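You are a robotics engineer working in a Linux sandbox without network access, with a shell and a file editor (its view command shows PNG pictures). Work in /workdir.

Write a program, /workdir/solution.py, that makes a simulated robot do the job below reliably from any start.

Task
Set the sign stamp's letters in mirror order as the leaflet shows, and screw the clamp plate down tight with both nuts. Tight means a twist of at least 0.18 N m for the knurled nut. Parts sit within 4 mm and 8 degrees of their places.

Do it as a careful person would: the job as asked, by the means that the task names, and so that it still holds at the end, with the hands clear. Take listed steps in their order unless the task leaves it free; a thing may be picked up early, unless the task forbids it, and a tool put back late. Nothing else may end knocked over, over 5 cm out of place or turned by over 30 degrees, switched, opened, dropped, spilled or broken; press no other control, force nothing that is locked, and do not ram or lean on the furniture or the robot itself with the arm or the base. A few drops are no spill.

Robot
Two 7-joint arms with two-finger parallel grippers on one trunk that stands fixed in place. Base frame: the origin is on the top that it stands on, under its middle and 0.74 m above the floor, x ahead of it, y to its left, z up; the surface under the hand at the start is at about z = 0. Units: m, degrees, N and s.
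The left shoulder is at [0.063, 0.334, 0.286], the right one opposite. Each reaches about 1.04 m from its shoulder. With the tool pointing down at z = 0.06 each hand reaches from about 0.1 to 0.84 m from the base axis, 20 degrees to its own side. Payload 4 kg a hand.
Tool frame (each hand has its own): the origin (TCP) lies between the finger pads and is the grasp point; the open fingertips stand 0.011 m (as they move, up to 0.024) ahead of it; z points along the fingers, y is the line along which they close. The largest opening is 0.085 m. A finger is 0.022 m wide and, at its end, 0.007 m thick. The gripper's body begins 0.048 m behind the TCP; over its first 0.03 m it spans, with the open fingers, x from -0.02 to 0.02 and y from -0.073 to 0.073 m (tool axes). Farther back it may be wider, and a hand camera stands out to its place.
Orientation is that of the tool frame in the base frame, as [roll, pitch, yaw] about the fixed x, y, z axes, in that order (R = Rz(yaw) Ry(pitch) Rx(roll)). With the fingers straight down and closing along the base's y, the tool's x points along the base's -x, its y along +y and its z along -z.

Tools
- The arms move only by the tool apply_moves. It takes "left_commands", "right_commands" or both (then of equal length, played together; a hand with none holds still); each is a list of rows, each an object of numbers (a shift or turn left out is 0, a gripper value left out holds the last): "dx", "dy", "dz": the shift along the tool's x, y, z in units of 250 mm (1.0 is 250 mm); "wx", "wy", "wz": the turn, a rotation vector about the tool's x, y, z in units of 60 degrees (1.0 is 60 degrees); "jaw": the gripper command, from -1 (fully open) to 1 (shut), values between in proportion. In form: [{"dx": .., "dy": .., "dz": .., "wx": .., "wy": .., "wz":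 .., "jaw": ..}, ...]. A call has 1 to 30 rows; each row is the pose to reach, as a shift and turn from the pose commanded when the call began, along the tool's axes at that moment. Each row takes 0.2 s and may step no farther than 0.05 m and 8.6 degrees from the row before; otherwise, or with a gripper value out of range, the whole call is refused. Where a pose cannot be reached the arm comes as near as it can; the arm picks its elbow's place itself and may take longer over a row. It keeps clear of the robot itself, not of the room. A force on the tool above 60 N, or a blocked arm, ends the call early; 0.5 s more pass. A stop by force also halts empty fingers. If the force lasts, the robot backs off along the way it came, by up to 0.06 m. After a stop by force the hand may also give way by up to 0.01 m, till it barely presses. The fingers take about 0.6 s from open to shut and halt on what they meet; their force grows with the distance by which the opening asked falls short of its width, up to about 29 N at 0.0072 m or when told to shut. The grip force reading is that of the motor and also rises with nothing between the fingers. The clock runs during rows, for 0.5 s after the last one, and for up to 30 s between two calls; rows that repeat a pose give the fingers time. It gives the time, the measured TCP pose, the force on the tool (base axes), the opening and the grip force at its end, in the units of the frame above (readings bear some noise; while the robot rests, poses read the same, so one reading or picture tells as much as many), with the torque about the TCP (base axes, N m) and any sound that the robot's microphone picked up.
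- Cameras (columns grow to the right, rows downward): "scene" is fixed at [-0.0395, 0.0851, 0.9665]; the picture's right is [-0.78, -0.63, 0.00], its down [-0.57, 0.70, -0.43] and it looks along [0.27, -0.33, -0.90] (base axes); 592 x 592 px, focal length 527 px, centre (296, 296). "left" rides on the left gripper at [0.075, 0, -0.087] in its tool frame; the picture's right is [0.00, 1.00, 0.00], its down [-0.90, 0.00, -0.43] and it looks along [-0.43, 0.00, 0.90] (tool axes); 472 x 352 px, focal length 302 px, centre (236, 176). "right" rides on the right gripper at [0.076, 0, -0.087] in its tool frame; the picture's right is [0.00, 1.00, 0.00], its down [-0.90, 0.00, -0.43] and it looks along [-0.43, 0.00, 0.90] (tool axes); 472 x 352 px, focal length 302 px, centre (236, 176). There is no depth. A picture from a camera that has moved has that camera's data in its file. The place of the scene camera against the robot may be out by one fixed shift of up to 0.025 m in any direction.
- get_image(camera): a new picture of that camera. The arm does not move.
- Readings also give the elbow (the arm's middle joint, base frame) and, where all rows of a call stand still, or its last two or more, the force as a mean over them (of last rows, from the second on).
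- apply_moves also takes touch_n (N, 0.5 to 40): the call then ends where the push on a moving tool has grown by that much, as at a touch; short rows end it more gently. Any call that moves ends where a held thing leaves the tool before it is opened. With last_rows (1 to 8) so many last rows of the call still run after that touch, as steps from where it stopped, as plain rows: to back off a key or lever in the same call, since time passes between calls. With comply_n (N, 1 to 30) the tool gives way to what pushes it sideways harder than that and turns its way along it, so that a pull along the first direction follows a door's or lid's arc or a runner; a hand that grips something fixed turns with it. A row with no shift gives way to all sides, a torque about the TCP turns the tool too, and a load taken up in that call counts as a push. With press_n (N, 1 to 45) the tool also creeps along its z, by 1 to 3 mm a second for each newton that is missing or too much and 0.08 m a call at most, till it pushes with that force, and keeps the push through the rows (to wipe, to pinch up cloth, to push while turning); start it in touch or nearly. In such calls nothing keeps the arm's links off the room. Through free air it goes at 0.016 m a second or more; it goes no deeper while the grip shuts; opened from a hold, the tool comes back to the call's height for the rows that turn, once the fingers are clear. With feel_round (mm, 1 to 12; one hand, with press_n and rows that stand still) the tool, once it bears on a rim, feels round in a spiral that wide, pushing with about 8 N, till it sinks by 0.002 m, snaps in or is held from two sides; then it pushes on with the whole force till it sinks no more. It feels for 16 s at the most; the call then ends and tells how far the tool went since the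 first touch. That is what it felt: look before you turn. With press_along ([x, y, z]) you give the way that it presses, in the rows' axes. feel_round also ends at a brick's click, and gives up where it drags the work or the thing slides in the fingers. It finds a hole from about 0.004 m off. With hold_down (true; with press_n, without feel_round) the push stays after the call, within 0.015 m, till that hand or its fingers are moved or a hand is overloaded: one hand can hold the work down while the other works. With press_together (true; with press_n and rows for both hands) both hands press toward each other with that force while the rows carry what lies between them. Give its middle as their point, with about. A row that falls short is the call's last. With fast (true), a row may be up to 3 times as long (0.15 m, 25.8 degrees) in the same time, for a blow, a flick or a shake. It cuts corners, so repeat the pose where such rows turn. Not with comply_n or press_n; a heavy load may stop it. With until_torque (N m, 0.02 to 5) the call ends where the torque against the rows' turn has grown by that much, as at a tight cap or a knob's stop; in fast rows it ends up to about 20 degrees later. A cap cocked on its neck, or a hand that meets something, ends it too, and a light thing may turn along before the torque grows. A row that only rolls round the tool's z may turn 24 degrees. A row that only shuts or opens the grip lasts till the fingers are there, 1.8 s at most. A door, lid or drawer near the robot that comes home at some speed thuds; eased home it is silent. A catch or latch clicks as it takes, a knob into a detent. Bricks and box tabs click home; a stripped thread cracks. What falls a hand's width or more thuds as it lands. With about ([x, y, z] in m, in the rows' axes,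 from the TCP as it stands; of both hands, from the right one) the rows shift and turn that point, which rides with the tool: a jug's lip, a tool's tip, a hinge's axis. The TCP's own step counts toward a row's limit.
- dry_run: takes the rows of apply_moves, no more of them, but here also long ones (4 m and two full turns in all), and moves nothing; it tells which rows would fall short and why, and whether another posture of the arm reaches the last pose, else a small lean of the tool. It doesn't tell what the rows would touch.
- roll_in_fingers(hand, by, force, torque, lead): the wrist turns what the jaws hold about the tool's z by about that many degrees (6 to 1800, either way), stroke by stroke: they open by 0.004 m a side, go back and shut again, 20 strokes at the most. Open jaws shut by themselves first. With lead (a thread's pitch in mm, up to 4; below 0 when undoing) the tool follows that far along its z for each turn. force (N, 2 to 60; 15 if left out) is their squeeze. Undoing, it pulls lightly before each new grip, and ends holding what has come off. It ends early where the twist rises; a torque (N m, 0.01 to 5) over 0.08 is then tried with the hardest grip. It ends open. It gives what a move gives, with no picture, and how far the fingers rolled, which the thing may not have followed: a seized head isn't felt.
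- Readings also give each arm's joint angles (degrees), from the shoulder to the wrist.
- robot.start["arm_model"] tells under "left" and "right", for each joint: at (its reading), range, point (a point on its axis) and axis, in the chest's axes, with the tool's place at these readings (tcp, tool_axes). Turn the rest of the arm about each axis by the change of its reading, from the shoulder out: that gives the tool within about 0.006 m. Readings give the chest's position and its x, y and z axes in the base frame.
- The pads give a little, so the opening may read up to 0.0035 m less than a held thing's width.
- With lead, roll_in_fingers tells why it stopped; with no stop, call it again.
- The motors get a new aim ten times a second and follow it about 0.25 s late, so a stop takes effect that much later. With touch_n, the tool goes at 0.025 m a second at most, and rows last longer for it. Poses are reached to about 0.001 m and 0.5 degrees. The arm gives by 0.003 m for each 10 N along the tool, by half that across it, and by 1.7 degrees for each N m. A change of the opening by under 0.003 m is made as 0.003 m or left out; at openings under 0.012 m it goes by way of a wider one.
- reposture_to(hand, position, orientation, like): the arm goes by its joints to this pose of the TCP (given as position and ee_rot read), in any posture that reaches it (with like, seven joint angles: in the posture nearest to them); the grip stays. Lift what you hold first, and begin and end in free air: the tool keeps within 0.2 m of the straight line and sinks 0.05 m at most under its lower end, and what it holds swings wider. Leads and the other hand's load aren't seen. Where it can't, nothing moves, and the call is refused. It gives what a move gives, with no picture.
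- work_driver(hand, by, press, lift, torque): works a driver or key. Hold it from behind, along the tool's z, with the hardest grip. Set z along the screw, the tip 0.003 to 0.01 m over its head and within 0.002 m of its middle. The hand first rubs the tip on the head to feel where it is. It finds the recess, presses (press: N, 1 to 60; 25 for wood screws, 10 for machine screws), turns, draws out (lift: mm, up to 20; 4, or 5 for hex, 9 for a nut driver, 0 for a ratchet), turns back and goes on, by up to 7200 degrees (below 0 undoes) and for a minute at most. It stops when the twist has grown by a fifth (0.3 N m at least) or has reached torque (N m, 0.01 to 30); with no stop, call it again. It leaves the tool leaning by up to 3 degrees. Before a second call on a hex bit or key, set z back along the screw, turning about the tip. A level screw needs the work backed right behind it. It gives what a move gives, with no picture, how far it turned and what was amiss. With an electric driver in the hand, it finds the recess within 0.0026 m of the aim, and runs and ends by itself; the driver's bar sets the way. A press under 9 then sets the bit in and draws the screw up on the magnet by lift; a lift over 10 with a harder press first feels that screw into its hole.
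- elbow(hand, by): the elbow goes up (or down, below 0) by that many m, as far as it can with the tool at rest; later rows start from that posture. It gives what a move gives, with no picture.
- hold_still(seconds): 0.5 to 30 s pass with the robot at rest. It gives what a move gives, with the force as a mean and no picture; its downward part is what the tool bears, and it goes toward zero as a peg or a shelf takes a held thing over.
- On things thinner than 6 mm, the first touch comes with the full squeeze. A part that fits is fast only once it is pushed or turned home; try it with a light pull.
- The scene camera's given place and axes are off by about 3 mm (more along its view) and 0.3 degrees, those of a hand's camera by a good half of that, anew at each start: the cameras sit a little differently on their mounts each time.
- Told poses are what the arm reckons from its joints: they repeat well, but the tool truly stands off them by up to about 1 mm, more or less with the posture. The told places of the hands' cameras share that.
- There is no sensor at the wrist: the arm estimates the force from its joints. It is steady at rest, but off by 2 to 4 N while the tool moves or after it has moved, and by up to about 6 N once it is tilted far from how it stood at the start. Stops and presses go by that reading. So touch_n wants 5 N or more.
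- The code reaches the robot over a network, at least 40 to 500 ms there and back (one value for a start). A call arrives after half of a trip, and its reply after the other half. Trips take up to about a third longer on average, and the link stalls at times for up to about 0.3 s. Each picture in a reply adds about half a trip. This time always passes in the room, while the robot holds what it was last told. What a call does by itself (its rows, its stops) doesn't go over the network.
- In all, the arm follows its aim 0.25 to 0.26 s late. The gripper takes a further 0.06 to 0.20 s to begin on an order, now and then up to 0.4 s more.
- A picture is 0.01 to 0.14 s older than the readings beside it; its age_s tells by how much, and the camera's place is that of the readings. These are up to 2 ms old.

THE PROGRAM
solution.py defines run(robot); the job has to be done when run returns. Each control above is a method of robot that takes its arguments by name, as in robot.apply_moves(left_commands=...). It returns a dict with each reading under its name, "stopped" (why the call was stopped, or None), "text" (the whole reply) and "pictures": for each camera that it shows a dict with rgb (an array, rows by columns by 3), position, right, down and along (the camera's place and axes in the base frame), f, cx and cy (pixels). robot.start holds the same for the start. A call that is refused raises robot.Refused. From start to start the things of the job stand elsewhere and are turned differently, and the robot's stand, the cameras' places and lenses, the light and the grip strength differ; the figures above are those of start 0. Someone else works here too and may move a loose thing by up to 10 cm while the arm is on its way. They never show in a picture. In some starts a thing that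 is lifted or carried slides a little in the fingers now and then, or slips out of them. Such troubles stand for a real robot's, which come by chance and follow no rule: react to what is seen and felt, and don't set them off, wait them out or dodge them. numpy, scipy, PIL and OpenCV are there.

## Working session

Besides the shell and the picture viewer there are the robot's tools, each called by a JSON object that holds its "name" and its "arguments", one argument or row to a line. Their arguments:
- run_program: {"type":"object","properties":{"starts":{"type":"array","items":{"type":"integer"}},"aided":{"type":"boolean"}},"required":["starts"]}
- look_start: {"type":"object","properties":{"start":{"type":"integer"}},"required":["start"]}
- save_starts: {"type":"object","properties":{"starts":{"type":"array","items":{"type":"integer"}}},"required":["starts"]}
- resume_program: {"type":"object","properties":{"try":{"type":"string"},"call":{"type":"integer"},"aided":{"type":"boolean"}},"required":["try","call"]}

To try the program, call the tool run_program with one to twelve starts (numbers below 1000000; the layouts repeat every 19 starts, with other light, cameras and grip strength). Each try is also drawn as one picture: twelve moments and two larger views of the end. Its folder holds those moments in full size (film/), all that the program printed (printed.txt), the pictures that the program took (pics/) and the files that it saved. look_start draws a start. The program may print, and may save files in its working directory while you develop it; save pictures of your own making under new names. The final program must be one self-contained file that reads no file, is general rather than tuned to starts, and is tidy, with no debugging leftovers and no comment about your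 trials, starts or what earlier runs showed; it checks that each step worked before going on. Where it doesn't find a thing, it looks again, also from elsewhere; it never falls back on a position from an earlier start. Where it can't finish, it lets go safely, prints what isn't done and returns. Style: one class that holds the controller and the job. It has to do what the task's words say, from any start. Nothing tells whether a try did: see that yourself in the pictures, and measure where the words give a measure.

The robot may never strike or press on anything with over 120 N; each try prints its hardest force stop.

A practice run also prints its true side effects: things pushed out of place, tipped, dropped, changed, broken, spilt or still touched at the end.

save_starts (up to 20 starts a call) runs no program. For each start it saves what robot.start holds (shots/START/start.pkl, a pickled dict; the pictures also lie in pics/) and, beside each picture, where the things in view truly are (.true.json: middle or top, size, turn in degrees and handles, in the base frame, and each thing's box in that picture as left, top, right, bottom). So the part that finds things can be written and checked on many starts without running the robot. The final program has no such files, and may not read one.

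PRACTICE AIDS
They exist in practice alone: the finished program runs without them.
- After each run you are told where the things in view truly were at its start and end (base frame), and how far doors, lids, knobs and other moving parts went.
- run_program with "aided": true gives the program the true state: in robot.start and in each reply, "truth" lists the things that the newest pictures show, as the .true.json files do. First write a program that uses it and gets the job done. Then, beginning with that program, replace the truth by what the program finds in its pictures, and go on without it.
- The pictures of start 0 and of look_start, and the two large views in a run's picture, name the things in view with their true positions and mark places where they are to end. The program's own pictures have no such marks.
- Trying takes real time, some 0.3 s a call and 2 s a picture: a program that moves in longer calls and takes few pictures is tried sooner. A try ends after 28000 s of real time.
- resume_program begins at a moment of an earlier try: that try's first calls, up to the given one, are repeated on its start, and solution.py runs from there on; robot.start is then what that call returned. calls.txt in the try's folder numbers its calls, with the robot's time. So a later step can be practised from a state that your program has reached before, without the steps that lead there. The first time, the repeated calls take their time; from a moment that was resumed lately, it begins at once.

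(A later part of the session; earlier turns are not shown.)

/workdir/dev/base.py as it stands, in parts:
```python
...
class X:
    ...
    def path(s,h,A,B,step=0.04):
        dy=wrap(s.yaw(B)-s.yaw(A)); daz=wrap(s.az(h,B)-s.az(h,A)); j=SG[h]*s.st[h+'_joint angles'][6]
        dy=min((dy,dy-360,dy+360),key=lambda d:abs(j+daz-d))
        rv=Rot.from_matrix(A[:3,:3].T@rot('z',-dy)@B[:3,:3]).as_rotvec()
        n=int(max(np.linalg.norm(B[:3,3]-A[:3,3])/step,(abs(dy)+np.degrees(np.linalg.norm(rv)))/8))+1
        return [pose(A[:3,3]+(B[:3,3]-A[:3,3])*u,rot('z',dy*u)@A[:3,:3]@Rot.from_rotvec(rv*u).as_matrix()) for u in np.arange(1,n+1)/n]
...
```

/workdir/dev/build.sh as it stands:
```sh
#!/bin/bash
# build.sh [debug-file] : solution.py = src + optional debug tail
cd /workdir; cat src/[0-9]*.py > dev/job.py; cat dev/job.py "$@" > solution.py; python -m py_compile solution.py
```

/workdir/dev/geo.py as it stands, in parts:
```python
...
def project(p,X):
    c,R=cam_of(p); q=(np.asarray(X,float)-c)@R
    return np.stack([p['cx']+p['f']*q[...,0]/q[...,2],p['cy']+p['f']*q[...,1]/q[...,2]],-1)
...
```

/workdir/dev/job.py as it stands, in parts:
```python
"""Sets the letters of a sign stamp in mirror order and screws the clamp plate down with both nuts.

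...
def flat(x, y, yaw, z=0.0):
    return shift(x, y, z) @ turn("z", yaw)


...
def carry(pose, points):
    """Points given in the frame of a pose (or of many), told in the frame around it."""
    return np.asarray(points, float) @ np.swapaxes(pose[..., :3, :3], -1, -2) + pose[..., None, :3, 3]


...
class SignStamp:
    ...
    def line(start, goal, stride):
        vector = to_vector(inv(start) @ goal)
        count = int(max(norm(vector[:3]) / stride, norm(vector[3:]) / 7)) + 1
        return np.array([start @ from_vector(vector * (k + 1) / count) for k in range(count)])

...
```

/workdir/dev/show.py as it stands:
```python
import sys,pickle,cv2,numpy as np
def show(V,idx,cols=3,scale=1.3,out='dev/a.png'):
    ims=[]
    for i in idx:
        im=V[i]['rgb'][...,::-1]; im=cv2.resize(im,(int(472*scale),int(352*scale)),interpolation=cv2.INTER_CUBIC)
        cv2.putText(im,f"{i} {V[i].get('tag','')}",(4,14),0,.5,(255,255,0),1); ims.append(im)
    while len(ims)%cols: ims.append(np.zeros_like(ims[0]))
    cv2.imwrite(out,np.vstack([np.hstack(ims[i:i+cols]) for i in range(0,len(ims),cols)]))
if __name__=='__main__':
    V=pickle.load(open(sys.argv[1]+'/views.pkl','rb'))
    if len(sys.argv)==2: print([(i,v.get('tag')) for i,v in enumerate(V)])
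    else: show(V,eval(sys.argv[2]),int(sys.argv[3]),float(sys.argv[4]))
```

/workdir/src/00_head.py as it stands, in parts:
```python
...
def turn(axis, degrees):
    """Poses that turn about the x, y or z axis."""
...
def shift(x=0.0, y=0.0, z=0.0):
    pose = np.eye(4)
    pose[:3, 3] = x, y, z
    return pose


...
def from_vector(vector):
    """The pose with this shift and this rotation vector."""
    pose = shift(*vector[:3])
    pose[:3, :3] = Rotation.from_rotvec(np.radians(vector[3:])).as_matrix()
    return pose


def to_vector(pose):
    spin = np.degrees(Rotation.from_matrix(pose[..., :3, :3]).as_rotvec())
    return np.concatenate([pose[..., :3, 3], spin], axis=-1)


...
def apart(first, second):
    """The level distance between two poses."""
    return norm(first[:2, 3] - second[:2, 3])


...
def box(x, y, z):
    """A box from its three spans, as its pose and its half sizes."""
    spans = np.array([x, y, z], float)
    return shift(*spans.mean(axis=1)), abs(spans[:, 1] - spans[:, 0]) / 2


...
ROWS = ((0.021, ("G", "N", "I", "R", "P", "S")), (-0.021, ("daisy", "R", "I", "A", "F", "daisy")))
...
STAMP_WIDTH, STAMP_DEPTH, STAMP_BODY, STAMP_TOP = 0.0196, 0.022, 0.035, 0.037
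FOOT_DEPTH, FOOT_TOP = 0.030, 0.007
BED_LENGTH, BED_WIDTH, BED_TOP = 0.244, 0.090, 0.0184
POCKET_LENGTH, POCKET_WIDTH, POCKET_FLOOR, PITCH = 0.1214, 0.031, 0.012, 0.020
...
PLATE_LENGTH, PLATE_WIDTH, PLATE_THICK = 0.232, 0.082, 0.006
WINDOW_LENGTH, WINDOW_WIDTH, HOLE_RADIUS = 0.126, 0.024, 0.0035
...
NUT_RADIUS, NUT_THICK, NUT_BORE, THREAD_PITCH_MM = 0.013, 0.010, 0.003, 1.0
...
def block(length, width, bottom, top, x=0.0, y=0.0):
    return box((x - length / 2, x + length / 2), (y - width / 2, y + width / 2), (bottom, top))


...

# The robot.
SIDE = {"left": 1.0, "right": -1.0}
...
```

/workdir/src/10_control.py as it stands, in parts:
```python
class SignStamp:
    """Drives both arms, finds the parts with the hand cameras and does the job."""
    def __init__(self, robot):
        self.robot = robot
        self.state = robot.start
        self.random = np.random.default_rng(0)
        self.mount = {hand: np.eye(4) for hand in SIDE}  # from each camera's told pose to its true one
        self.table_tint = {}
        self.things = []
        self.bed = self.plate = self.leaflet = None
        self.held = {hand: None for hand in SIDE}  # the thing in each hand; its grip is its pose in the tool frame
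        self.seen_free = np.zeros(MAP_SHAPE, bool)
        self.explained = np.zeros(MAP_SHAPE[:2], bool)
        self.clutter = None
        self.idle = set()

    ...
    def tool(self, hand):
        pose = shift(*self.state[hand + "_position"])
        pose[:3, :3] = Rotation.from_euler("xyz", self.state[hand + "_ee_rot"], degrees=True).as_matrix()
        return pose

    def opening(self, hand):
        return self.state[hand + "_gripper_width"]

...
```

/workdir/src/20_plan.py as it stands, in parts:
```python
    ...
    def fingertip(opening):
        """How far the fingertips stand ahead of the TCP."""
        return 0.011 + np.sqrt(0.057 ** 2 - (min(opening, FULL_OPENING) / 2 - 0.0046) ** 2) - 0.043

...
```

View /workdir/runs/014_start5/film.png

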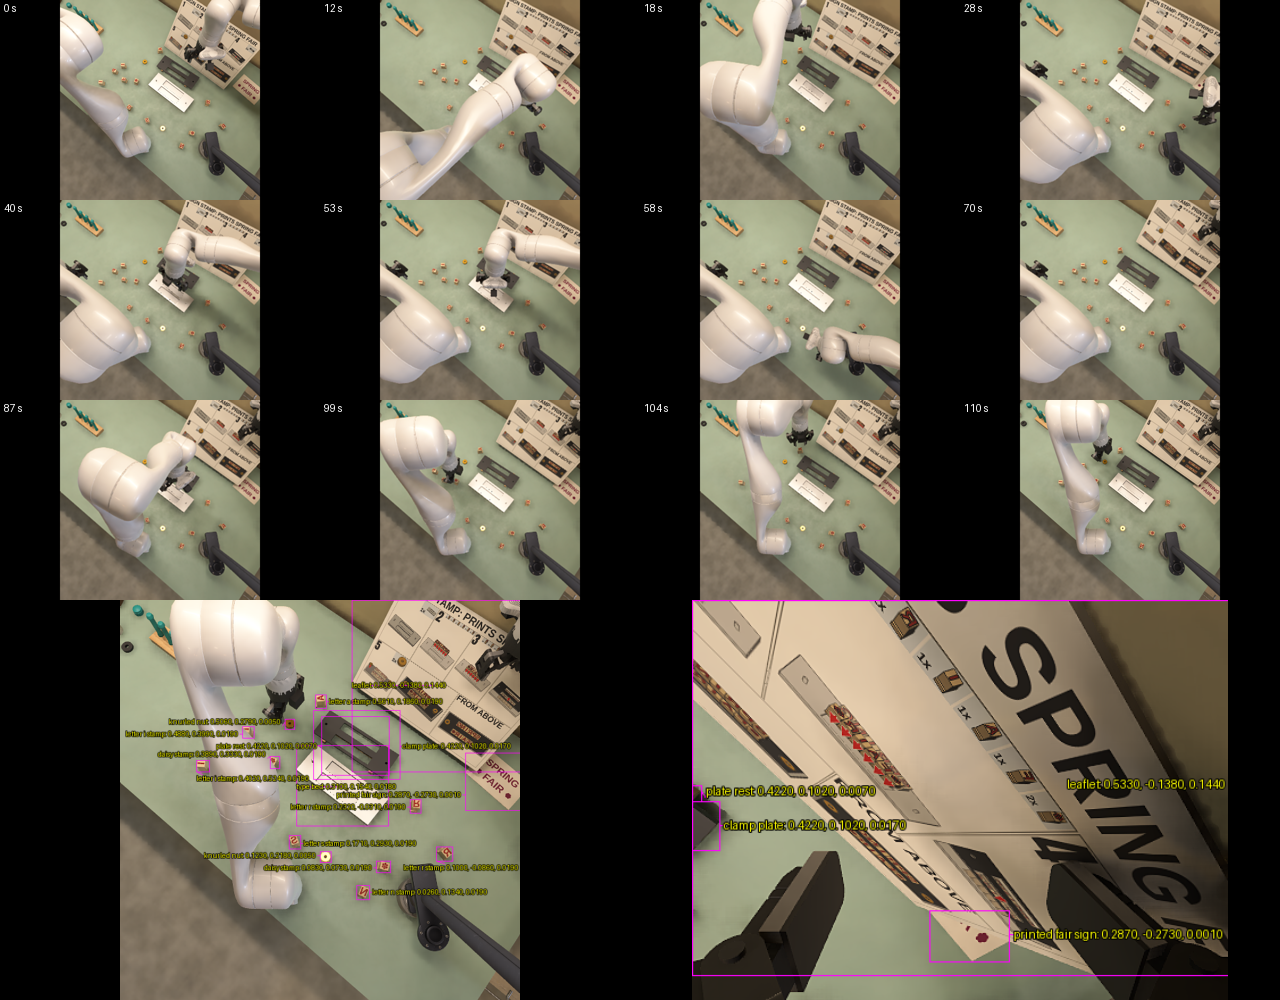

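```bash
cd /workdir; python - <<'E'
import pickle,glob
for d in sorted(glob.glob('runs/01[2-4]*')):
  V=pickle.load(open(f'{d}/views.pkl','rb')); seen=set()
  for i,v in enumerate(V):
    for t in v['truth'] or []:
        if 'leaflet' in t['name'] or t['size'][2]>.04:
            k=(t['name'],tuple(t['centre']),tuple(t['size']),t['yaw'],t['tilt'])
            if k not in seen: seen.add(k); print(d[5:],i,k)
V=pickle.load(open(f'runs/014_start5/views.pkl','rb')); print([len(v['truth'] or []) for v in V])
import json
for s in range(19):
    st=pickle.load(open(f'shots/{s}/start.pkl','rb')); print(s,st['left_position'],st['right_position'],end=' | ')
E
python dev/show.py runs/014_start5 "range(12)" 4 0.8
```

```text
013_start20 22 ('leaflet', (0.615, 0.16, 0.133), (0.42, 0.193, 0.265), -90.0, 0)
013_start20 24 ('yarn peg', (0.336, 0.702, 0.056), (0.02, 0.02, 0.098), 0.0, 0)
014_start8 0 ('leaflet', (0.563, 0.14, 0.133), (0.42, 0.193, 0.265), -92.0, 0)
014_start8 10 ('yarn peg', (0.286, 0.652, 0.056), (0.02, 0.02, 0.098), 0.0, 0)
[16, 16, 16, 16, 16, 16, 16, 16, 16, 16, 16, 16, 16, 16, 16, 16, 16, 16, 16, 16, 16, 16, 16, 16, 16, 16, 16]
0 [0.5412, -0.0406, 0.2987] [0.4094, -0.4751, 0.341] | 1 [0.4455, 0.3971, 0.3502] [0.4574, -0.0439, 0.2486] | 2 [0.4395, 0.1352, 0.3273] [0.454, -0.2995, 0.2868] | 3 [0.5408, 0.0532, 0.3433] [0.416, -0.3496, 0.2657] | 4 [0.3724, -0.0489, 0.2433] [0.4364, -0.4674, 0.2419] | 5 [0.4471, 0.598, 0.2986] [0.3749, 0.0304, 0.2491] | 6 [0.451, 0.093, 0.2822] [0.4385, -0.3208, 0.3143] | 7 [0.4591, 0.0285, 0.2494] [0.4592, -0.4527, 0.3462] | 8 [0.4464, 0.1113, 0.3171] [0.4826, -0.2501, 0.315] | 9 [0.4336, 0.3278, 0.2836] [0.3685, -0.0764, 0.3383] | 10 [0.5433, -0.0004, 0.327] [0.4739, -0.5787, 0.2577] | 11 [0.4197, 0.1885, 0.26] [0.422, -0.1813, 0.3155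] | 12 [0.4569, 0.6115, 0.2945] [0.3756, -0.0198, 0.3457] | 13 [0.4475, 0.107, 0.2724] [0.4675, -0.277, 0.2982] | 14 [0.4438, 0.1179, 0.2962] [0.4175, -0.3491, 0.3293] | 15 [0.5432, 0.0014, 0.3439] [0.456, -0.599, 0.2569] | 16 [0.5427, -0.018, 0.2827] [0.3205, -0.4868, 0.3465] | 17 [0.376, -0.014, 0.2629] [0.4892, -0.5675, 0.2595] | 18 [0.4387, 0.138, 0.3312] [0.473, -0.2686, 0.2808] | 
```

View /workdir/dev/a.png

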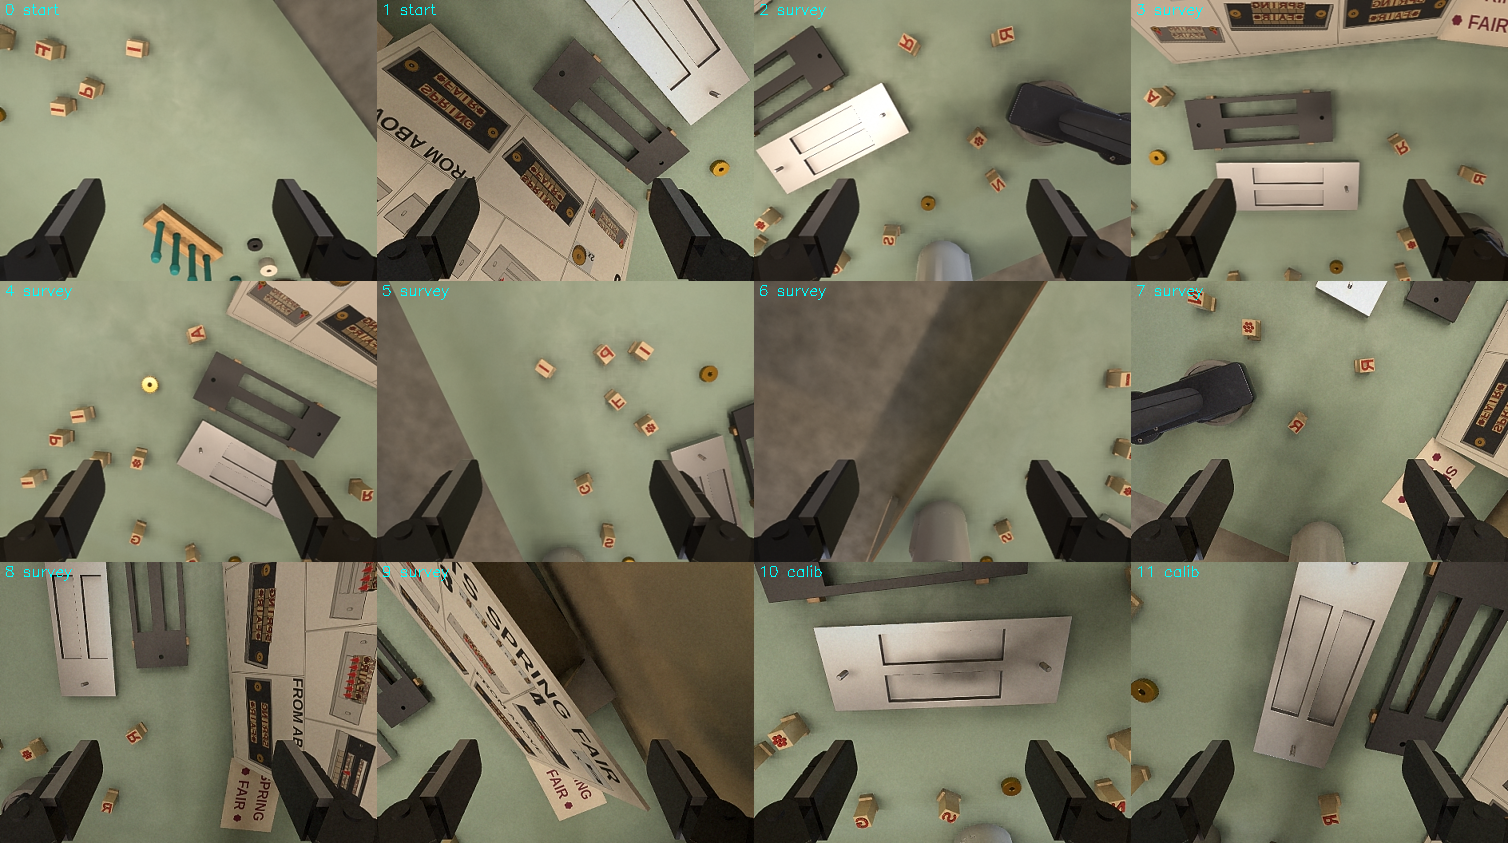

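```bash
cd /workdir; cat > dev/data.py <<'E'
import sys,pickle,glob,json; sys.path.insert(0,'/workdir/dev')
from job import *
np.set_printoptions(precision=3,suppress=True,linewidth=200)
LAY=json.load(open('/workdir/dev/layouts.json'))
def sets(pat='/workdir/runs/01[2-4]*'):
    for d in sorted(glob.glob(pat)):
        s=int(d.split('start')[1]); yield s,pickle.load(open(d+'/views.pkl','rb')),LAY[str(s%19)]
def tpose(t): return flat(*t['centre'][:2],t['yaw'],t['foot_top_z'][0])
E
cat > dev/t1.py <<'E'
from data import *
from geo import project
import collections
img=np.full((700,1400,3),255,np.uint8)
col={'table':(0,160,0),'wood':(30,120,200),'side':(0,60,100),'red':(0,0,255),'nut':(0,210,230),'bed':(200,0,200),'plate':(0,0,0)}
for s,V,L in sets():
    tt=collections.defaultdict(list)
    for v in V:
        f=cv2.GaussianBlur(v['rgb'].astype(np.float32),(0,0),.8)+4; a=np.log(f[...,0]/f[...,1]); b=np.log(f[...,2]/f[...,1]); l=np.log(f[...,1])
        g=(a<0.04)&(b<-0.05)&(f[...,1]>50)
        if g.mean()<.1: continue
        a0,b0,l0=np.median(a[g]),np.median(b[g]),np.median(l[g]); tt[v['hand']].append((a0,b0,np.exp(l0)))
        def add(k,P):
            for u in project(v,P).astype(int):
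                if 2<u[0]<470 and 2<u[1]<215:
                    A,B,Lm=a[u[1],u[0]]-a0,b[u[1],u[0]]-b0,l[u[1],u[0]]-l0
                    cv2.circle(img,(int(120+A*380),int(200-B*250)),1,col[k],-1); cv2.circle(img,(int(820+A*380),int(200-Lm*200)),1,col[k],-1)
        ys,xs=np.nonzero(g[:200])
        for i in np.random.randint(len(ys),size=15) if len(ys) else []:
            A,B,Lm=a[ys[i],xs[i]]-a0,b[ys[i],xs[i]]-b0,l[ys[i],xs[i]]-l0; cv2.circle(img,(int(120+A*380),int(200-B*250)),1,col['table'],-1); cv2.circle(img,(int(820+A*380),int(200-Lm*200)),1,col['table'],-1)
        for t in L:
            T=tpose(t); n=t['name']; close=v['position'][2]<.3
            if np.dot(T[:3,3]-v['position'],v['along'])<.05: continue
            if n=='letter i stamp' and close: add('red',carry(T,[[0,0,.037],[0,.003,.037],[0,-.003,.037]])); add('wood',carry(T,[[.0062,0,.035],[-.0062,0,.035]]))
            if 'stamp' in n and v['tag']==n and np.hypot(*(T[:2,3]-v['state'][v['hand']+'_position'][:2]))<.01: add('side',carry(T,[[0,0,.006],[0,.003,.008]]))
            if 'nut' in n: add('nut',carry(T,[[.007,0,.01],[-.007,0,.01]]))
            if 'bed' in n: add('bed',carry(T,[[x,y,.018] for x in(-.08,.08) for y in(-.03,.03)]))
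            if n=='clamp plate': add('plate',carry(T,[[x,y,.006] for x in(-.08,.08) for y in(-.02,.02)]))
    print(s,{h:(np.mean(x,0).round(2).tolist(),np.std(x,0).round(3).tolist()) for h,x in tt.items()})
for x0 in(120,820):
    for A in np.arange(-.2,1.5,.2): cv2.line(img,(int(x0+A*380),0),(int(x0+A*380),700),(220,220,220)); cv2.putText(img,'%.1f'%A,(int(x0+A*380),690),0,.4,(0,0,0))
for B in np.arange(-1.8,.7,.2): cv2.putText(img,'%.1f'%B,(0,int(200-B*250)),0,.4,(0,0,0)); cv2.putText(img,'%.1f'%B,(700,int(200-B*200)),0,.4,(0,0,0))
cv2.imwrite('/workdir/dev/a.png',img)
E
cd dev; python t1.py
```

```text
1 {'left': ([-0.019999999552965164, -0.18000000715255737, 160.9199981689453], [0.0010000000474974513, 0.006000000052154064, 16.22800064086914]), 'right': ([-0.03999999910593033, -0.18000000715255737, 132.75], [0.003000000026077032, 0.006000000052154064, 9.82699966430664])}
20 {'left': ([-0.03999999910593033, -0.12999999523162842, 159.5], [0.0010000000474974513, 0.004999999888241291, 11.074999809265137]), 'right': ([-0.019999999552965164, -0.18000000715255737, 137.7100067138672], [0.004999999888241291, 0.008999999612569809, 8.628000259399414])}
12 {'left': ([-0.09000000357627869, -0.12999999523162842, 134.13999938964844], [0.0020000000949949026, 0.007000000216066837, 9.050000190734863]), 'right': ([-0.07000000029802322, -0.14000000059604645, 140.24000549316406], [0.003000000026077032, 0.004999999888241291, 5.60699987411499])}
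17 {'left': ([-0.029999999329447746, -0.1899999976158142, 161.10000610351562], [0.0010000000474974513, 0.00800000037997961, 17.857999801635742]), 'right': ([0.029999999329447746, -0.20000000298023224, 159.55999755859375], [0.0020000000949949026, 0.006000000052154064, 10.14799976348877])}
2 {'left': ([-0.05000000074505806, -0.20999999344348907, 123.45999908447266], [0.0020000000949949026, 0.007000000216066837, 10.694000244140625]), 'right': ([-0.019999999552965164, -0.23999999463558197, 124.73999786376953], [0.0020000000949949026, 0.004999999888241291, 6.218999862670898])}
5 {'left': ([-0.029999999329447746, -0.20999999344348907, 148.80999755859375], [0.0020000000949949026, 0.006000000052154064, 7.5929999351501465]), 'right': ([-0.03999999910593033, -0.20999999344348907, 133.44000244140625], [0.003000000026077032, 0.007000000216066837, 9.543999671936035])}
8 {'left': ([-0.019999999552965164, -0.15000000596046448, 138.97000122070312], [0.004999999888241291, 0.009999999776482582, 14.63700008392334]), 'right': ([-0.03999999910593033, -0.15000000596046448, 131.77000427246094], [0.004000000189989805, 0.006000000052154064, 7.426000118255615])}
9 {'left': ([-0.029999999329447746, -0.20000000298023224, 140.0500030517578], [0.003000000026077032, 0.004000000189989805, 12.194000244140625]), 'right': ([-0.0, -0.20000000298023224, 121.62000274658203], [0.004000000189989805, 0.004999999888241291, 6.570000171661377])}
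```

View /workdir/dev/a.png

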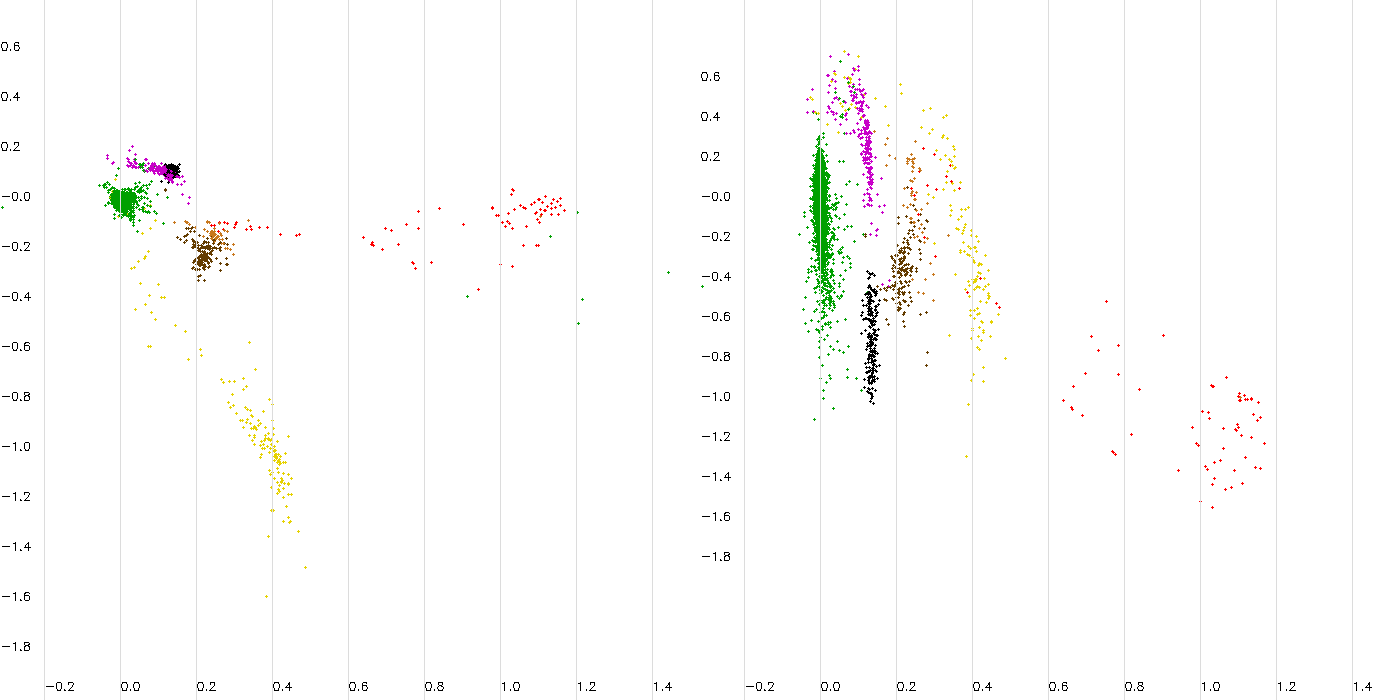

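```bash
cd /workdir; cat > src/30_look.py <<'E'

    # ---------------------------------------------------------------- pictures

    def look(self, camera):
        return self.view_of(camera, self.robot.get_image(camera=camera)["pictures"][camera])

    def view_of(self, camera, picture):
        """A picture with its camera's data and its pixels sorted by colour, judged against the green of the table."""
        told = shift(*picture["position"])
        told[:3, :3] = Rotation.from_matrix(np.transpose([picture["right"], picture["down"], picture["along"]])).as_matrix()
        rgb = np.asarray(picture["rgb"], np.float32)
        red, green, blue = np.moveaxis(np.log(cv2.GaussianBlur(rgb, (0, 0), 0.8) + 4), -1, 0)
        warm, cool = red - green, blue - green
        self.learn_tint(camera, warm[green > 4.2], cool[green > 4.2])
        tint = self.table_tint.get(camera, (0, -0.03, -0.18))
        warm, cool = warm - tint[1], cool - tint[2]
        table = (warm > -0.07) & (warm + 0.4 * abs(cool) < 0.085) & (cool < 0.07) & (green > 3.3)
        light = green - (np.percentile(green[table], 70) if table.mean() > 0.03 else 4.95)
        grey = (cool > 0.045) & (warm < 0.22) & (warm > -0.03)
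        r, g, b = np.moveaxis(rgb * np.exp([-tint[1], 0, -tint[2]]).astype(np.float32), -1, 0)
        view = SimpleNamespace(
            camera=camera, told=told, focal=picture["f"], centre=np.array([picture["cx"], picture["cy"]]), size=rgb.shape[1::-1],
            table=table, bright=grey & (light > -0.38), dark=grey & (light < -0.25),
            paper=(warm > 0.1) & (warm < 0.25) & (cool > -0.09) & (cool < 0.08) & (light > -0.45),
            wood=(warm > 0.13) & (warm < 0.42) & (cool < -0.07) & (cool > -0.48),
            brass=(warm > -0.05) & (warm < 0.65) & (cool < -0.12 - 1.35 * np.clip(warm, 0.05, 0.35)),
            red=(warm > 0.55) & (cool > -0.5), redness=np.clip((r - 1.3 * g - 0.5 * np.maximum(0.7 * g - b, 0)) / (r + 12), 0, 0.5),
            signal=np.dstack([(r + g + b) / 3, 1.6 * (r - g), 0.9 * (g - b)]), fingers=[])
        if camera in SIDE:
            view.tool, opening = self.tool(camera), self.opening(camera)
            tip = self.fingertip(opening)
            for side in (-1, 1):
                near = side * opening / 2
                parts = [box((-0.012, 0.012), (near - side * 0.0005, near + side * 0.011), (tip - 0.04, tip + 0.001)),
                         box((-0.016, 0.016), (near + side * 0.003, near + side * 0.024), (tip - 0.06, tip - 0.032)),
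                         box((-0.021, 0.021), (near * 0.5 + side * 0.004, side * 0.075), (-0.1, tip - 0.05))]
                view.fingers += [(view.tool @ pose, half) for pose, half in parts]
        return view

    def learn_tint(self, camera, warm, cool):
        """Takes the greenest common colour of a camera's pictures as that of the table."""
        counts = ndimage.uniform_filter(np.histogram2d(warm, cool, 45, [(-0.3, 0.15), (-0.45, 0.0)])[0], 3) * 9
        peaks = np.argwhere((counts == ndimage.maximum_filter(counts, 7)) & (counts > 3000))
        if len(peaks):
            i, j = peaks[0]
            near = (abs(warm + 0.295 - 0.01 * i) < 0.03) & (abs(cool + 0.445 - 0.01 * j) < 0.04)
            found, known = (near.sum(), np.median(warm[near]), np.median(cool[near])), self.table_tint.get(camera)
            if known is None or found[1] < known[1] - 0.05 or (found[0] > known[0] and found[1] < known[1] + 0.05):
                self.table_tint[camera] = found

    def eye(self, view):
        return view.told @ self.mount.get(view.camera, np.eye(4))

    def project(self, view, points, eye=None):
        eye = self.eye(view) if eye is None else eye
        local = (np.asarray(points) - eye[:3, 3]) @ eye[:3, :3]
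        return view.centre + view.focal * local[..., :2] / np.maximum(local[..., 2:], 1e-4)

    def on_level(self, view, pixel, height):
        """Where the ray through a pixel meets a level plane."""
        eye = self.eye(view)
        ray = eye[:3, :3] @ np.r_[(np.asarray(pixel) - view.centre) / view.focal, 1]
        return eye[:3, 3] + ray * (height - eye[2, 3]) / min(ray[2], -1e-3)

    def pixel_size(self, view, point):
        return norm(self.eye(view)[:3, 3] - point) / view.focal

    @staticmethod
    def sample(layer, pixels, smooth=cv2.INTER_LINEAR):
        """The values of a picture layer at rows and columns of pixel places; zero outside it."""
        places = np.clip(pixels - 0.5, -9, 9999).astype(np.float32)
        return cv2.remap(layer.astype(np.float32, copy=False), places[..., 0], places[..., 1], smooth)

    def in_sight(self, view, points, boxes=(), border=3):
        """Which points lie inside the picture and behind neither the fingers nor these boxes."""
        pixels, eye = self.project(view, points), self.eye(view)[:3, 3]
        seen = np.all((pixels > border) & (pixels < np.subtract(view.size, border)), axis=-1)
        for pose, half in (*view.fingers, *boxes):
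            start, ray = (points - pose[:3, 3]) @ pose[:3, :3], (eye - points) @ pose[:3, :3] + 1e-9
            near, far = (1e-4 - half - start) / ray, (half - 1e-4 - start) / ray
            seen &= np.maximum(np.minimum(near, far).max(axis=-1), 0) >= np.maximum(near, far).min(axis=-1)
        return seen

    # ---------------------------------------------------------------- fitting a part's edges

    @staticmethod
    def prism(corners, bottom, top, spacing, role="solid"):
        """Points on the edges of an upright prism, whose corners run with the solid on their left.

        A row holds the point, the edge's direction, the normals of the two faces that meet there, the offset to the
        edge across the wall, and a role: 1 for a pocket, whose rim shows only above a wall in sight, 2 for a glyph.
        """
        corners, up, mark = np.array(corners, float), np.array([0, 0, 1.0]), {"pocket": 1, "glyph": 2}.get(role, 0)
        sides = np.c_[np.roll(corners, -1, axis=0) - corners, np.zeros(len(corners))]
        along = sides / norm(sides, axis=1, keepdims=True)
        outward, rows = np.cross(along, up), []
        for k, corner in enumerate(corners):
            count = max(int(norm(sides[k]) / spacing), 1)
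            for point in np.r_[corner, 0] + sides[k] * (np.arange(count)[:, None] + 0.5) / count:
                rows.append(np.r_[point + top * up, along[k], outward[k], up, (bottom - top) * up, mark])
                if role != "rim":
                    rows.append(np.r_[point + bottom * up, along[k], outward[k], -up, (top - bottom) * up, mark])
            if role == "solid" and len(corners) == 4:
                for height in np.arange(bottom + spacing, top - spacing / 2, spacing):
                    rows.append(np.r_[corner, height, up, outward[k], outward[k - 1], 0, 0, 0, mark])
        return np.array(rows)

    def outline(self, kind, glyph=None):
        """The edge points of a kind of part, in its own frame."""
        def oblong(length, width, y=0.0):
            return np.array([(-1, -1), (1, -1), (1, 1), (-1, 1)]) * [length / 2, width / 2] + [0, y]

        def circle(radius, count):
            return radius * turn("z", np.arange(count) * 360 / count)[:, :2, 0]

        if (kind, glyph) not in self.outlines:
            if kind == "stamp":
                foot = self.prism(oblong(STAMP_WIDTH, FOOT_DEPTH), 0, FOOT_TOP, 0.002)
                parts = [foot[(foot[:, 2] < FOOT_TOP) | (abs(foot[:, 1]) > STAMP_DEPTH / 2)]]
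                body = self.prism(oblong(STAMP_WIDTH, STAMP_DEPTH), FOOT_TOP, STAMP_BODY, 0.002)
                parts += [body[body[:, 2] > FOOT_TOP]]
                parts += [self.prism(ring, STAMP_BODY, STAMP_TOP, 0.0015, "glyph") for ring in self.glyph_rings(glyph)]
            elif kind == "nut":
                parts = [self.prism(circle(NUT_RADIUS - 0.0003, 36), 0, NUT_THICK, 1),
                         self.prism(circle(NUT_BORE, 24)[::-1], 0, NUT_THICK, 1, "rim")]
            elif kind == "bed":
                parts = [self.prism(oblong(BED_LENGTH, BED_WIDTH), 0, BED_TOP, 0.004)]
                parts += [self.prism(oblong(POCKET_LENGTH, POCKET_WIDTH, y)[::-1], POCKET_FLOOR, BED_TOP, 0.004, "pocket") for y, _ in ROWS]
            else:
                parts = [self.prism(oblong(PLATE_LENGTH, PLATE_WIDTH), 0, PLATE_THICK, 0.004)]
                parts += [self.prism(oblong(WINDOW_LENGTH, WINDOW_WIDTH, y)[::-1], 0, PLATE_THICK, 0.004, "window") for y, _ in ROWS]
            self.outlines[kind, glyph] = np.vstack(parts)
        return self.outlines[kind, glyph]

    @staticmethod
    def glyph_rings(glyph):
        return [np.array(ring.split(), float).reshape(-1, 2) * 1e-4 for ring in GLYPHS.get(glyph, ())]

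    def match_edges(self, view, edges, pose, reach, boxes):
        """For the edge points in sight: the points, the pixels where the picture shows them, the directions across, and how clearly."""
        ray = carry(inv(pose), [self.eye(view)[:3, 3]]) - edges[:, :3]
        wall, face = (ray * edges[:, 6:9]).sum(axis=1) > 0, (ray * edges[:, 9:12]).sum(axis=1) > 0
        points, role = carry(pose, edges[:, :3]), edges[:, 15]
        pixels = self.project(view, points)
        along = self.project(view, points + 1e-4 * edges[:, 3:6] @ pose[:3, :3].T) - pixels
        along /= norm(along, axis=1, keepdims=True) + 1e-12
        across = along[:, ::-1] * [-1, 1]
        width = abs(((self.project(view, points + edges[:, 12:15] @ pose[:3, :3].T) - pixels) * across).sum(axis=1))
        plain = ~(wall & (width < 2.5) & (edges[:, 14] != 0))
        keep = np.select([role == 2, role == 1], [wall != face, wall & plain], (wall | face) & plain) & self.in_sight(view, points, boxes)
        pixels, along, across, role = pixels[keep], along[keep], across[keep], role[keep]
        if not keep.any():
            return edges[keep, :3], pixels, across, np.zeros(0)
        steps = np.arange(-reach - 1, reach + 1.01, 0.5)
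        places = pixels[:, None] + steps[:, None] * across[:, None]
        profile = sum(self.sample(view.signal, places + k * along[:, None], cv2.INTER_CUBIC) for k in (-0.8, 0, 0.8)) / 3
        slope = profile[:, 2:] - profile[:, :-2]
        slope = np.where(role[:, None] == 2, norm(slope[..., :2], axis=2), norm(slope, axis=2))
        peaks = (slope[:, 1:-1] >= slope[:, :-2]) & (slope[:, 1:-1] > slope[:, 2:])
        merit = peaks * slope[:, 1:-1] * np.exp(-0.7 * (steps[2:-2] / reach) ** 2)
        best, each = merit.argmax(axis=1) + 1, np.arange(len(pixels))
        before, top, after = slope[each, best - 1], slope[each, best], slope[each, best + 1]
        offset = steps[best + 1] + np.clip(0.25 * (before - after) / np.minimum(before - 2 * top + after, -1e-6), -0.5, 0.5)
        clarity = np.clip((top / (3 + 0.04 * profile[each, best + 1, 0]) - 0.6), 0, 1) * (merit.max(axis=1) > 0)
        return edges[keep, :3], pixels + offset[:, None] * across, across, clarity

    def fit(self, views, thing, guess, spread, reaches=(5, 3, 2, 1.5), others=(), calibrate=False):
        """Moves a part from a guessed pose, by about spread in each of its six freedoms, till its edges lie on those in the views.

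        Gives the pose, the share of edge points that found an edge, and their number. With calibrate, the camera's mount is fitted too.
        """
        edges, camera = self.outline(thing.kind, getattr(thing, "glyph", None)), views[0].camera
        scale = np.r_[np.maximum(spread, 1e-7), [0.003, 0.003, 0.003, 0.3, 0.3, 0.3] * calibrate]
        mount, guessed = self.mount[camera], np.zeros(len(scale))

        def posed(values):
            return guess @ from_vector(values[:6] * scale[:6])

        def errors(values, matches):
            pose, change = posed(values), from_vector(values[6:] * scale[6:]) if calibrate else None
            return np.concatenate([
                ((self.project(view, carry(pose, points), view.told @ mount @ change if calibrate else None) - pixels) * across).sum(axis=1)
                for view, (points, pixels, across, _) in zip(views, matches)])

        for reach in reaches:
            pose = posed(guessed)
            boxes = [*others, *[(pose @ part, half) for part, half in OPAQUE.get(thing.kind, ())]]
            matches = [self.match_edges(view, edges, pose, reach, boxes) for view in views]
            clarity = np.concatenate([match[3] for match in matches])
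            if len(clarity) < 12:
                return guess, 0.0, len(clarity)
            for tolerance in (0.6 * reach, 0.4 * reach, 0.3 * reach):
                error = errors(guessed, matches)
                slopes = np.array([errors(guessed + step, matches) - error for step in 1e-3 * np.eye(len(scale))]) / 1e-3
                weighted = slopes * clarity / (1 + (error / tolerance) ** 2) ** 2
                guessed -= np.linalg.solve(weighted @ slopes.T + np.eye(len(scale)), weighted @ error + guessed)
            if calibrate:
                self.mount[camera] = mount @ from_vector(guessed[6:] * scale[6:])
        return posed(guessed), float(np.mean(clarity * (abs(errors(guessed, matches)) < 1))), len(clarity)
E
python - <<'E'
s=open('src/00_head.py').read()
s=s.replace('''# The robot.''','''OPAQUE = {"stamp": [block(STAMP_WIDTH, FOOT_DEPTH, 0, FOOT_TOP), block(STAMP_WIDTH, STAMP_DEPTH, 0, STAMP_BODY)]}

# The outlines of the raised glyphs as seen from above, as x, y pairs in tenths of a millimetre.
GLYPHS = {}

# The robot.''')
open('src/00_head.py','w').write(s)
s=open('src/10_control.py').read()
s=s.replace("        self.table_tint = {}\n","        self.table_tint = {}\n        self.outlines = {}\n")
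open('src/10_control.py','w').write(s)
E
dev/build.sh; cat >> dev/data.py <<'E'
class Fake:
    def __init__(s,st): s.start=st
def job_for(V):
    J=SignStamp(Fake(V[0]['state'])); W=[]
    for k in range(2):
        W=[]
        for v in V:
            J.state=v['state']; w=J.view_of(v['hand'],v); w.tag=v['tag']; w.rgb=v['rgb']; W.append(w)
    return J,W
NS=SimpleNamespace
LEVEL=lambda a,b:[a,a,0,0,0,b]
def calibrate(J,W,L,show=False):
    out=[]
    for h in SIDE:
        c=[w for w in W if w.tag=='calib' and w.camera==h]
        p,sup,n=J.fit(c,NS(kind='bed'),tpose(L[0]),LEVEL(.005,3),(6,4,3,2,2,1.5,1.5),calibrate=True); out.append(p)
        if show: print(h,(to_vector(J.mount[h])*[1e3,1e3,1e3,1,1,1]).round(2),(to_vector(inv(tpose(L[0]))@p)*[1e3,1e3,1e3,1,1,1]).round(2),round(sup,2),n)
    return out
def draw(J,w,thing,pose,zoom=3,half=None,others=()):
    e=J.outline(thing.kind,getattr(thing,'glyph',None)); P,px,ac,cl=J.match_edges(w,e,pose,1.5,[*others,*[(pose@a,b) for a,b in OPAQUE.get(thing.kind,())]])
    im=cv2.resize(w.rgb[...,::-1],None,fx=zoom,fy=zoom,interpolation=cv2.INTER_CUBIC)
    for u,m,c in zip(J.project(w,carry(pose,P)),px,cl): cv2.circle(im,tuple(((u*zoom-.5)*16).astype(int).tolist()),14,(255,0,0) if c>.3 and norm(u-m)<1 else (0,255,255),-1,cv2.LINE_AA,4)
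    if half:
        c=(J.project(w,carry(pose,[[0,0,e[:,2].max()/2]]))[0]*zoom).astype(int); im=cv2.getRectSubPix(im,(half*2*zoom,half*2*zoom),(float(c[0]),float(c[1])))
    return im
def sheet(ims,cols,name='a'):
    ims=list(ims)
    while len(ims)%cols: ims.append(ims[0]*0)
    cv2.imwrite(f'/workdir/dev/{name}.png',np.vstack([np.hstack(ims[i:i+cols]) for i in range(0,len(ims),cols)]))
E
cat > dev/t2.py <<'E'
from data import *
import time
ims=[]
for s,V,L in sets():
    J,W=job_for(V); print(s); t=time.time(); calibrate(J,W,L,True)
    for w in W:
        if 'stamp' in w.tag and len(ims)<40 and s in(2,9,17,12):
            t=min((t for t in L if t['name']==w.tag),key=lambda t:apart(tpose(t),w.tool)); th=NS(kind='stamp')
            p,sup,n=J.fit([w],th,tpose(t),LEVEL(.003,4),(3,2,1.5)); im=draw(J,w,th,p,3,36); cv2.putText(im,'%.2f'%sup,(2,14),0,.5,(255,255,255)); ims.append(im)
sheet(ims,8)
E
cd dev; python t2.py
```

```text
1
left [0.72 0.54 1.96 0.02 0.18 0.06] [-0.86  0.94  0.   -0.   -0.   -0.04] 0.98 570
right [-1.34 -1.78  0.97  0.01 -0.06  0.01] [-0.72 -0.42  0.    0.    0.   -0.48] 0.92 638
20
left [-0.13  0.58 -3.09  0.08  0.17  0.07] [-0.93  0.4  -0.    0.   -0.   -0.13] 0.98 622
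right [ 0.1   1.59 -0.23  0.06  0.17  0.07] [-0.69 -0.4  -0.   -0.   -0.   -0.34] 0.95 623
12
left [-0.32  0.01 -7.79  0.09  0.09  0.05] [-0.36 -0.76 -0.    0.   -0.   -0.19] 0.99 549
right [-0.59  1.68 -0.29 -0.15 -0.13 -0.06] [-0.89  0.41 -0.   -0.   -0.   -0.02] 0.96 610
17
left [-0.52  1.01 -1.63 -0.07 -0.19 -0.08] [-0.99 -1.23 -0.   -0.   -0.    0.11] 0.97 548
right [-1.05  1.08 -1.2  -0.   -0.01  0.01] [-0.2  -0.83 -0.   -0.   -0.    0.01] 0.96 608
2
left [ 3.07  0.62  0.98  0.15 -0.17 -0.13] [-0.18 -0.23  0.    0.    0.   -0.3 ] 0.97 616
right [ 2.56 -0.94  0.49  0.1  -0.07 -0.07] [ 0.4   1.2   0.    0.   -0.   -0.12] 0.96 650
5
left [ 0.35 -1.52 -0.57 -0.28 -0.13 -0.06] [-1.98  0.09  0.    0.    0.    0.17] 0.99 620
right [ 1.88 -0.04  1.19  0.01 -0.25 -0.14] [-0.14  0.6   0.    0.    0.    0.29] 0.95 648
8
left [ 0.04 -0.42  0.75  0.11  0.13  0.06] [-0.89  0.48  0.    0.    0.   -0.08] 0.96 647
right [-0.15 -0.15 -0.39 -0.02 -0.16 -0.08] [ 0.07  0.62 -0.    0.    0.    0.  ] 0.96 650
9
left [-1.06 -0.73 -0.84 -0.18 -0.14 -0.04] [ 1.69 -1.36 -0.   -0.   -0.    0.07] 0.91 650
right [-0.49  1.4  -3.48 -0.06 -0.01  0.  ] [ 0.56 -0.26 -0.    0.   -0.   -0.18] 0.99 545
```

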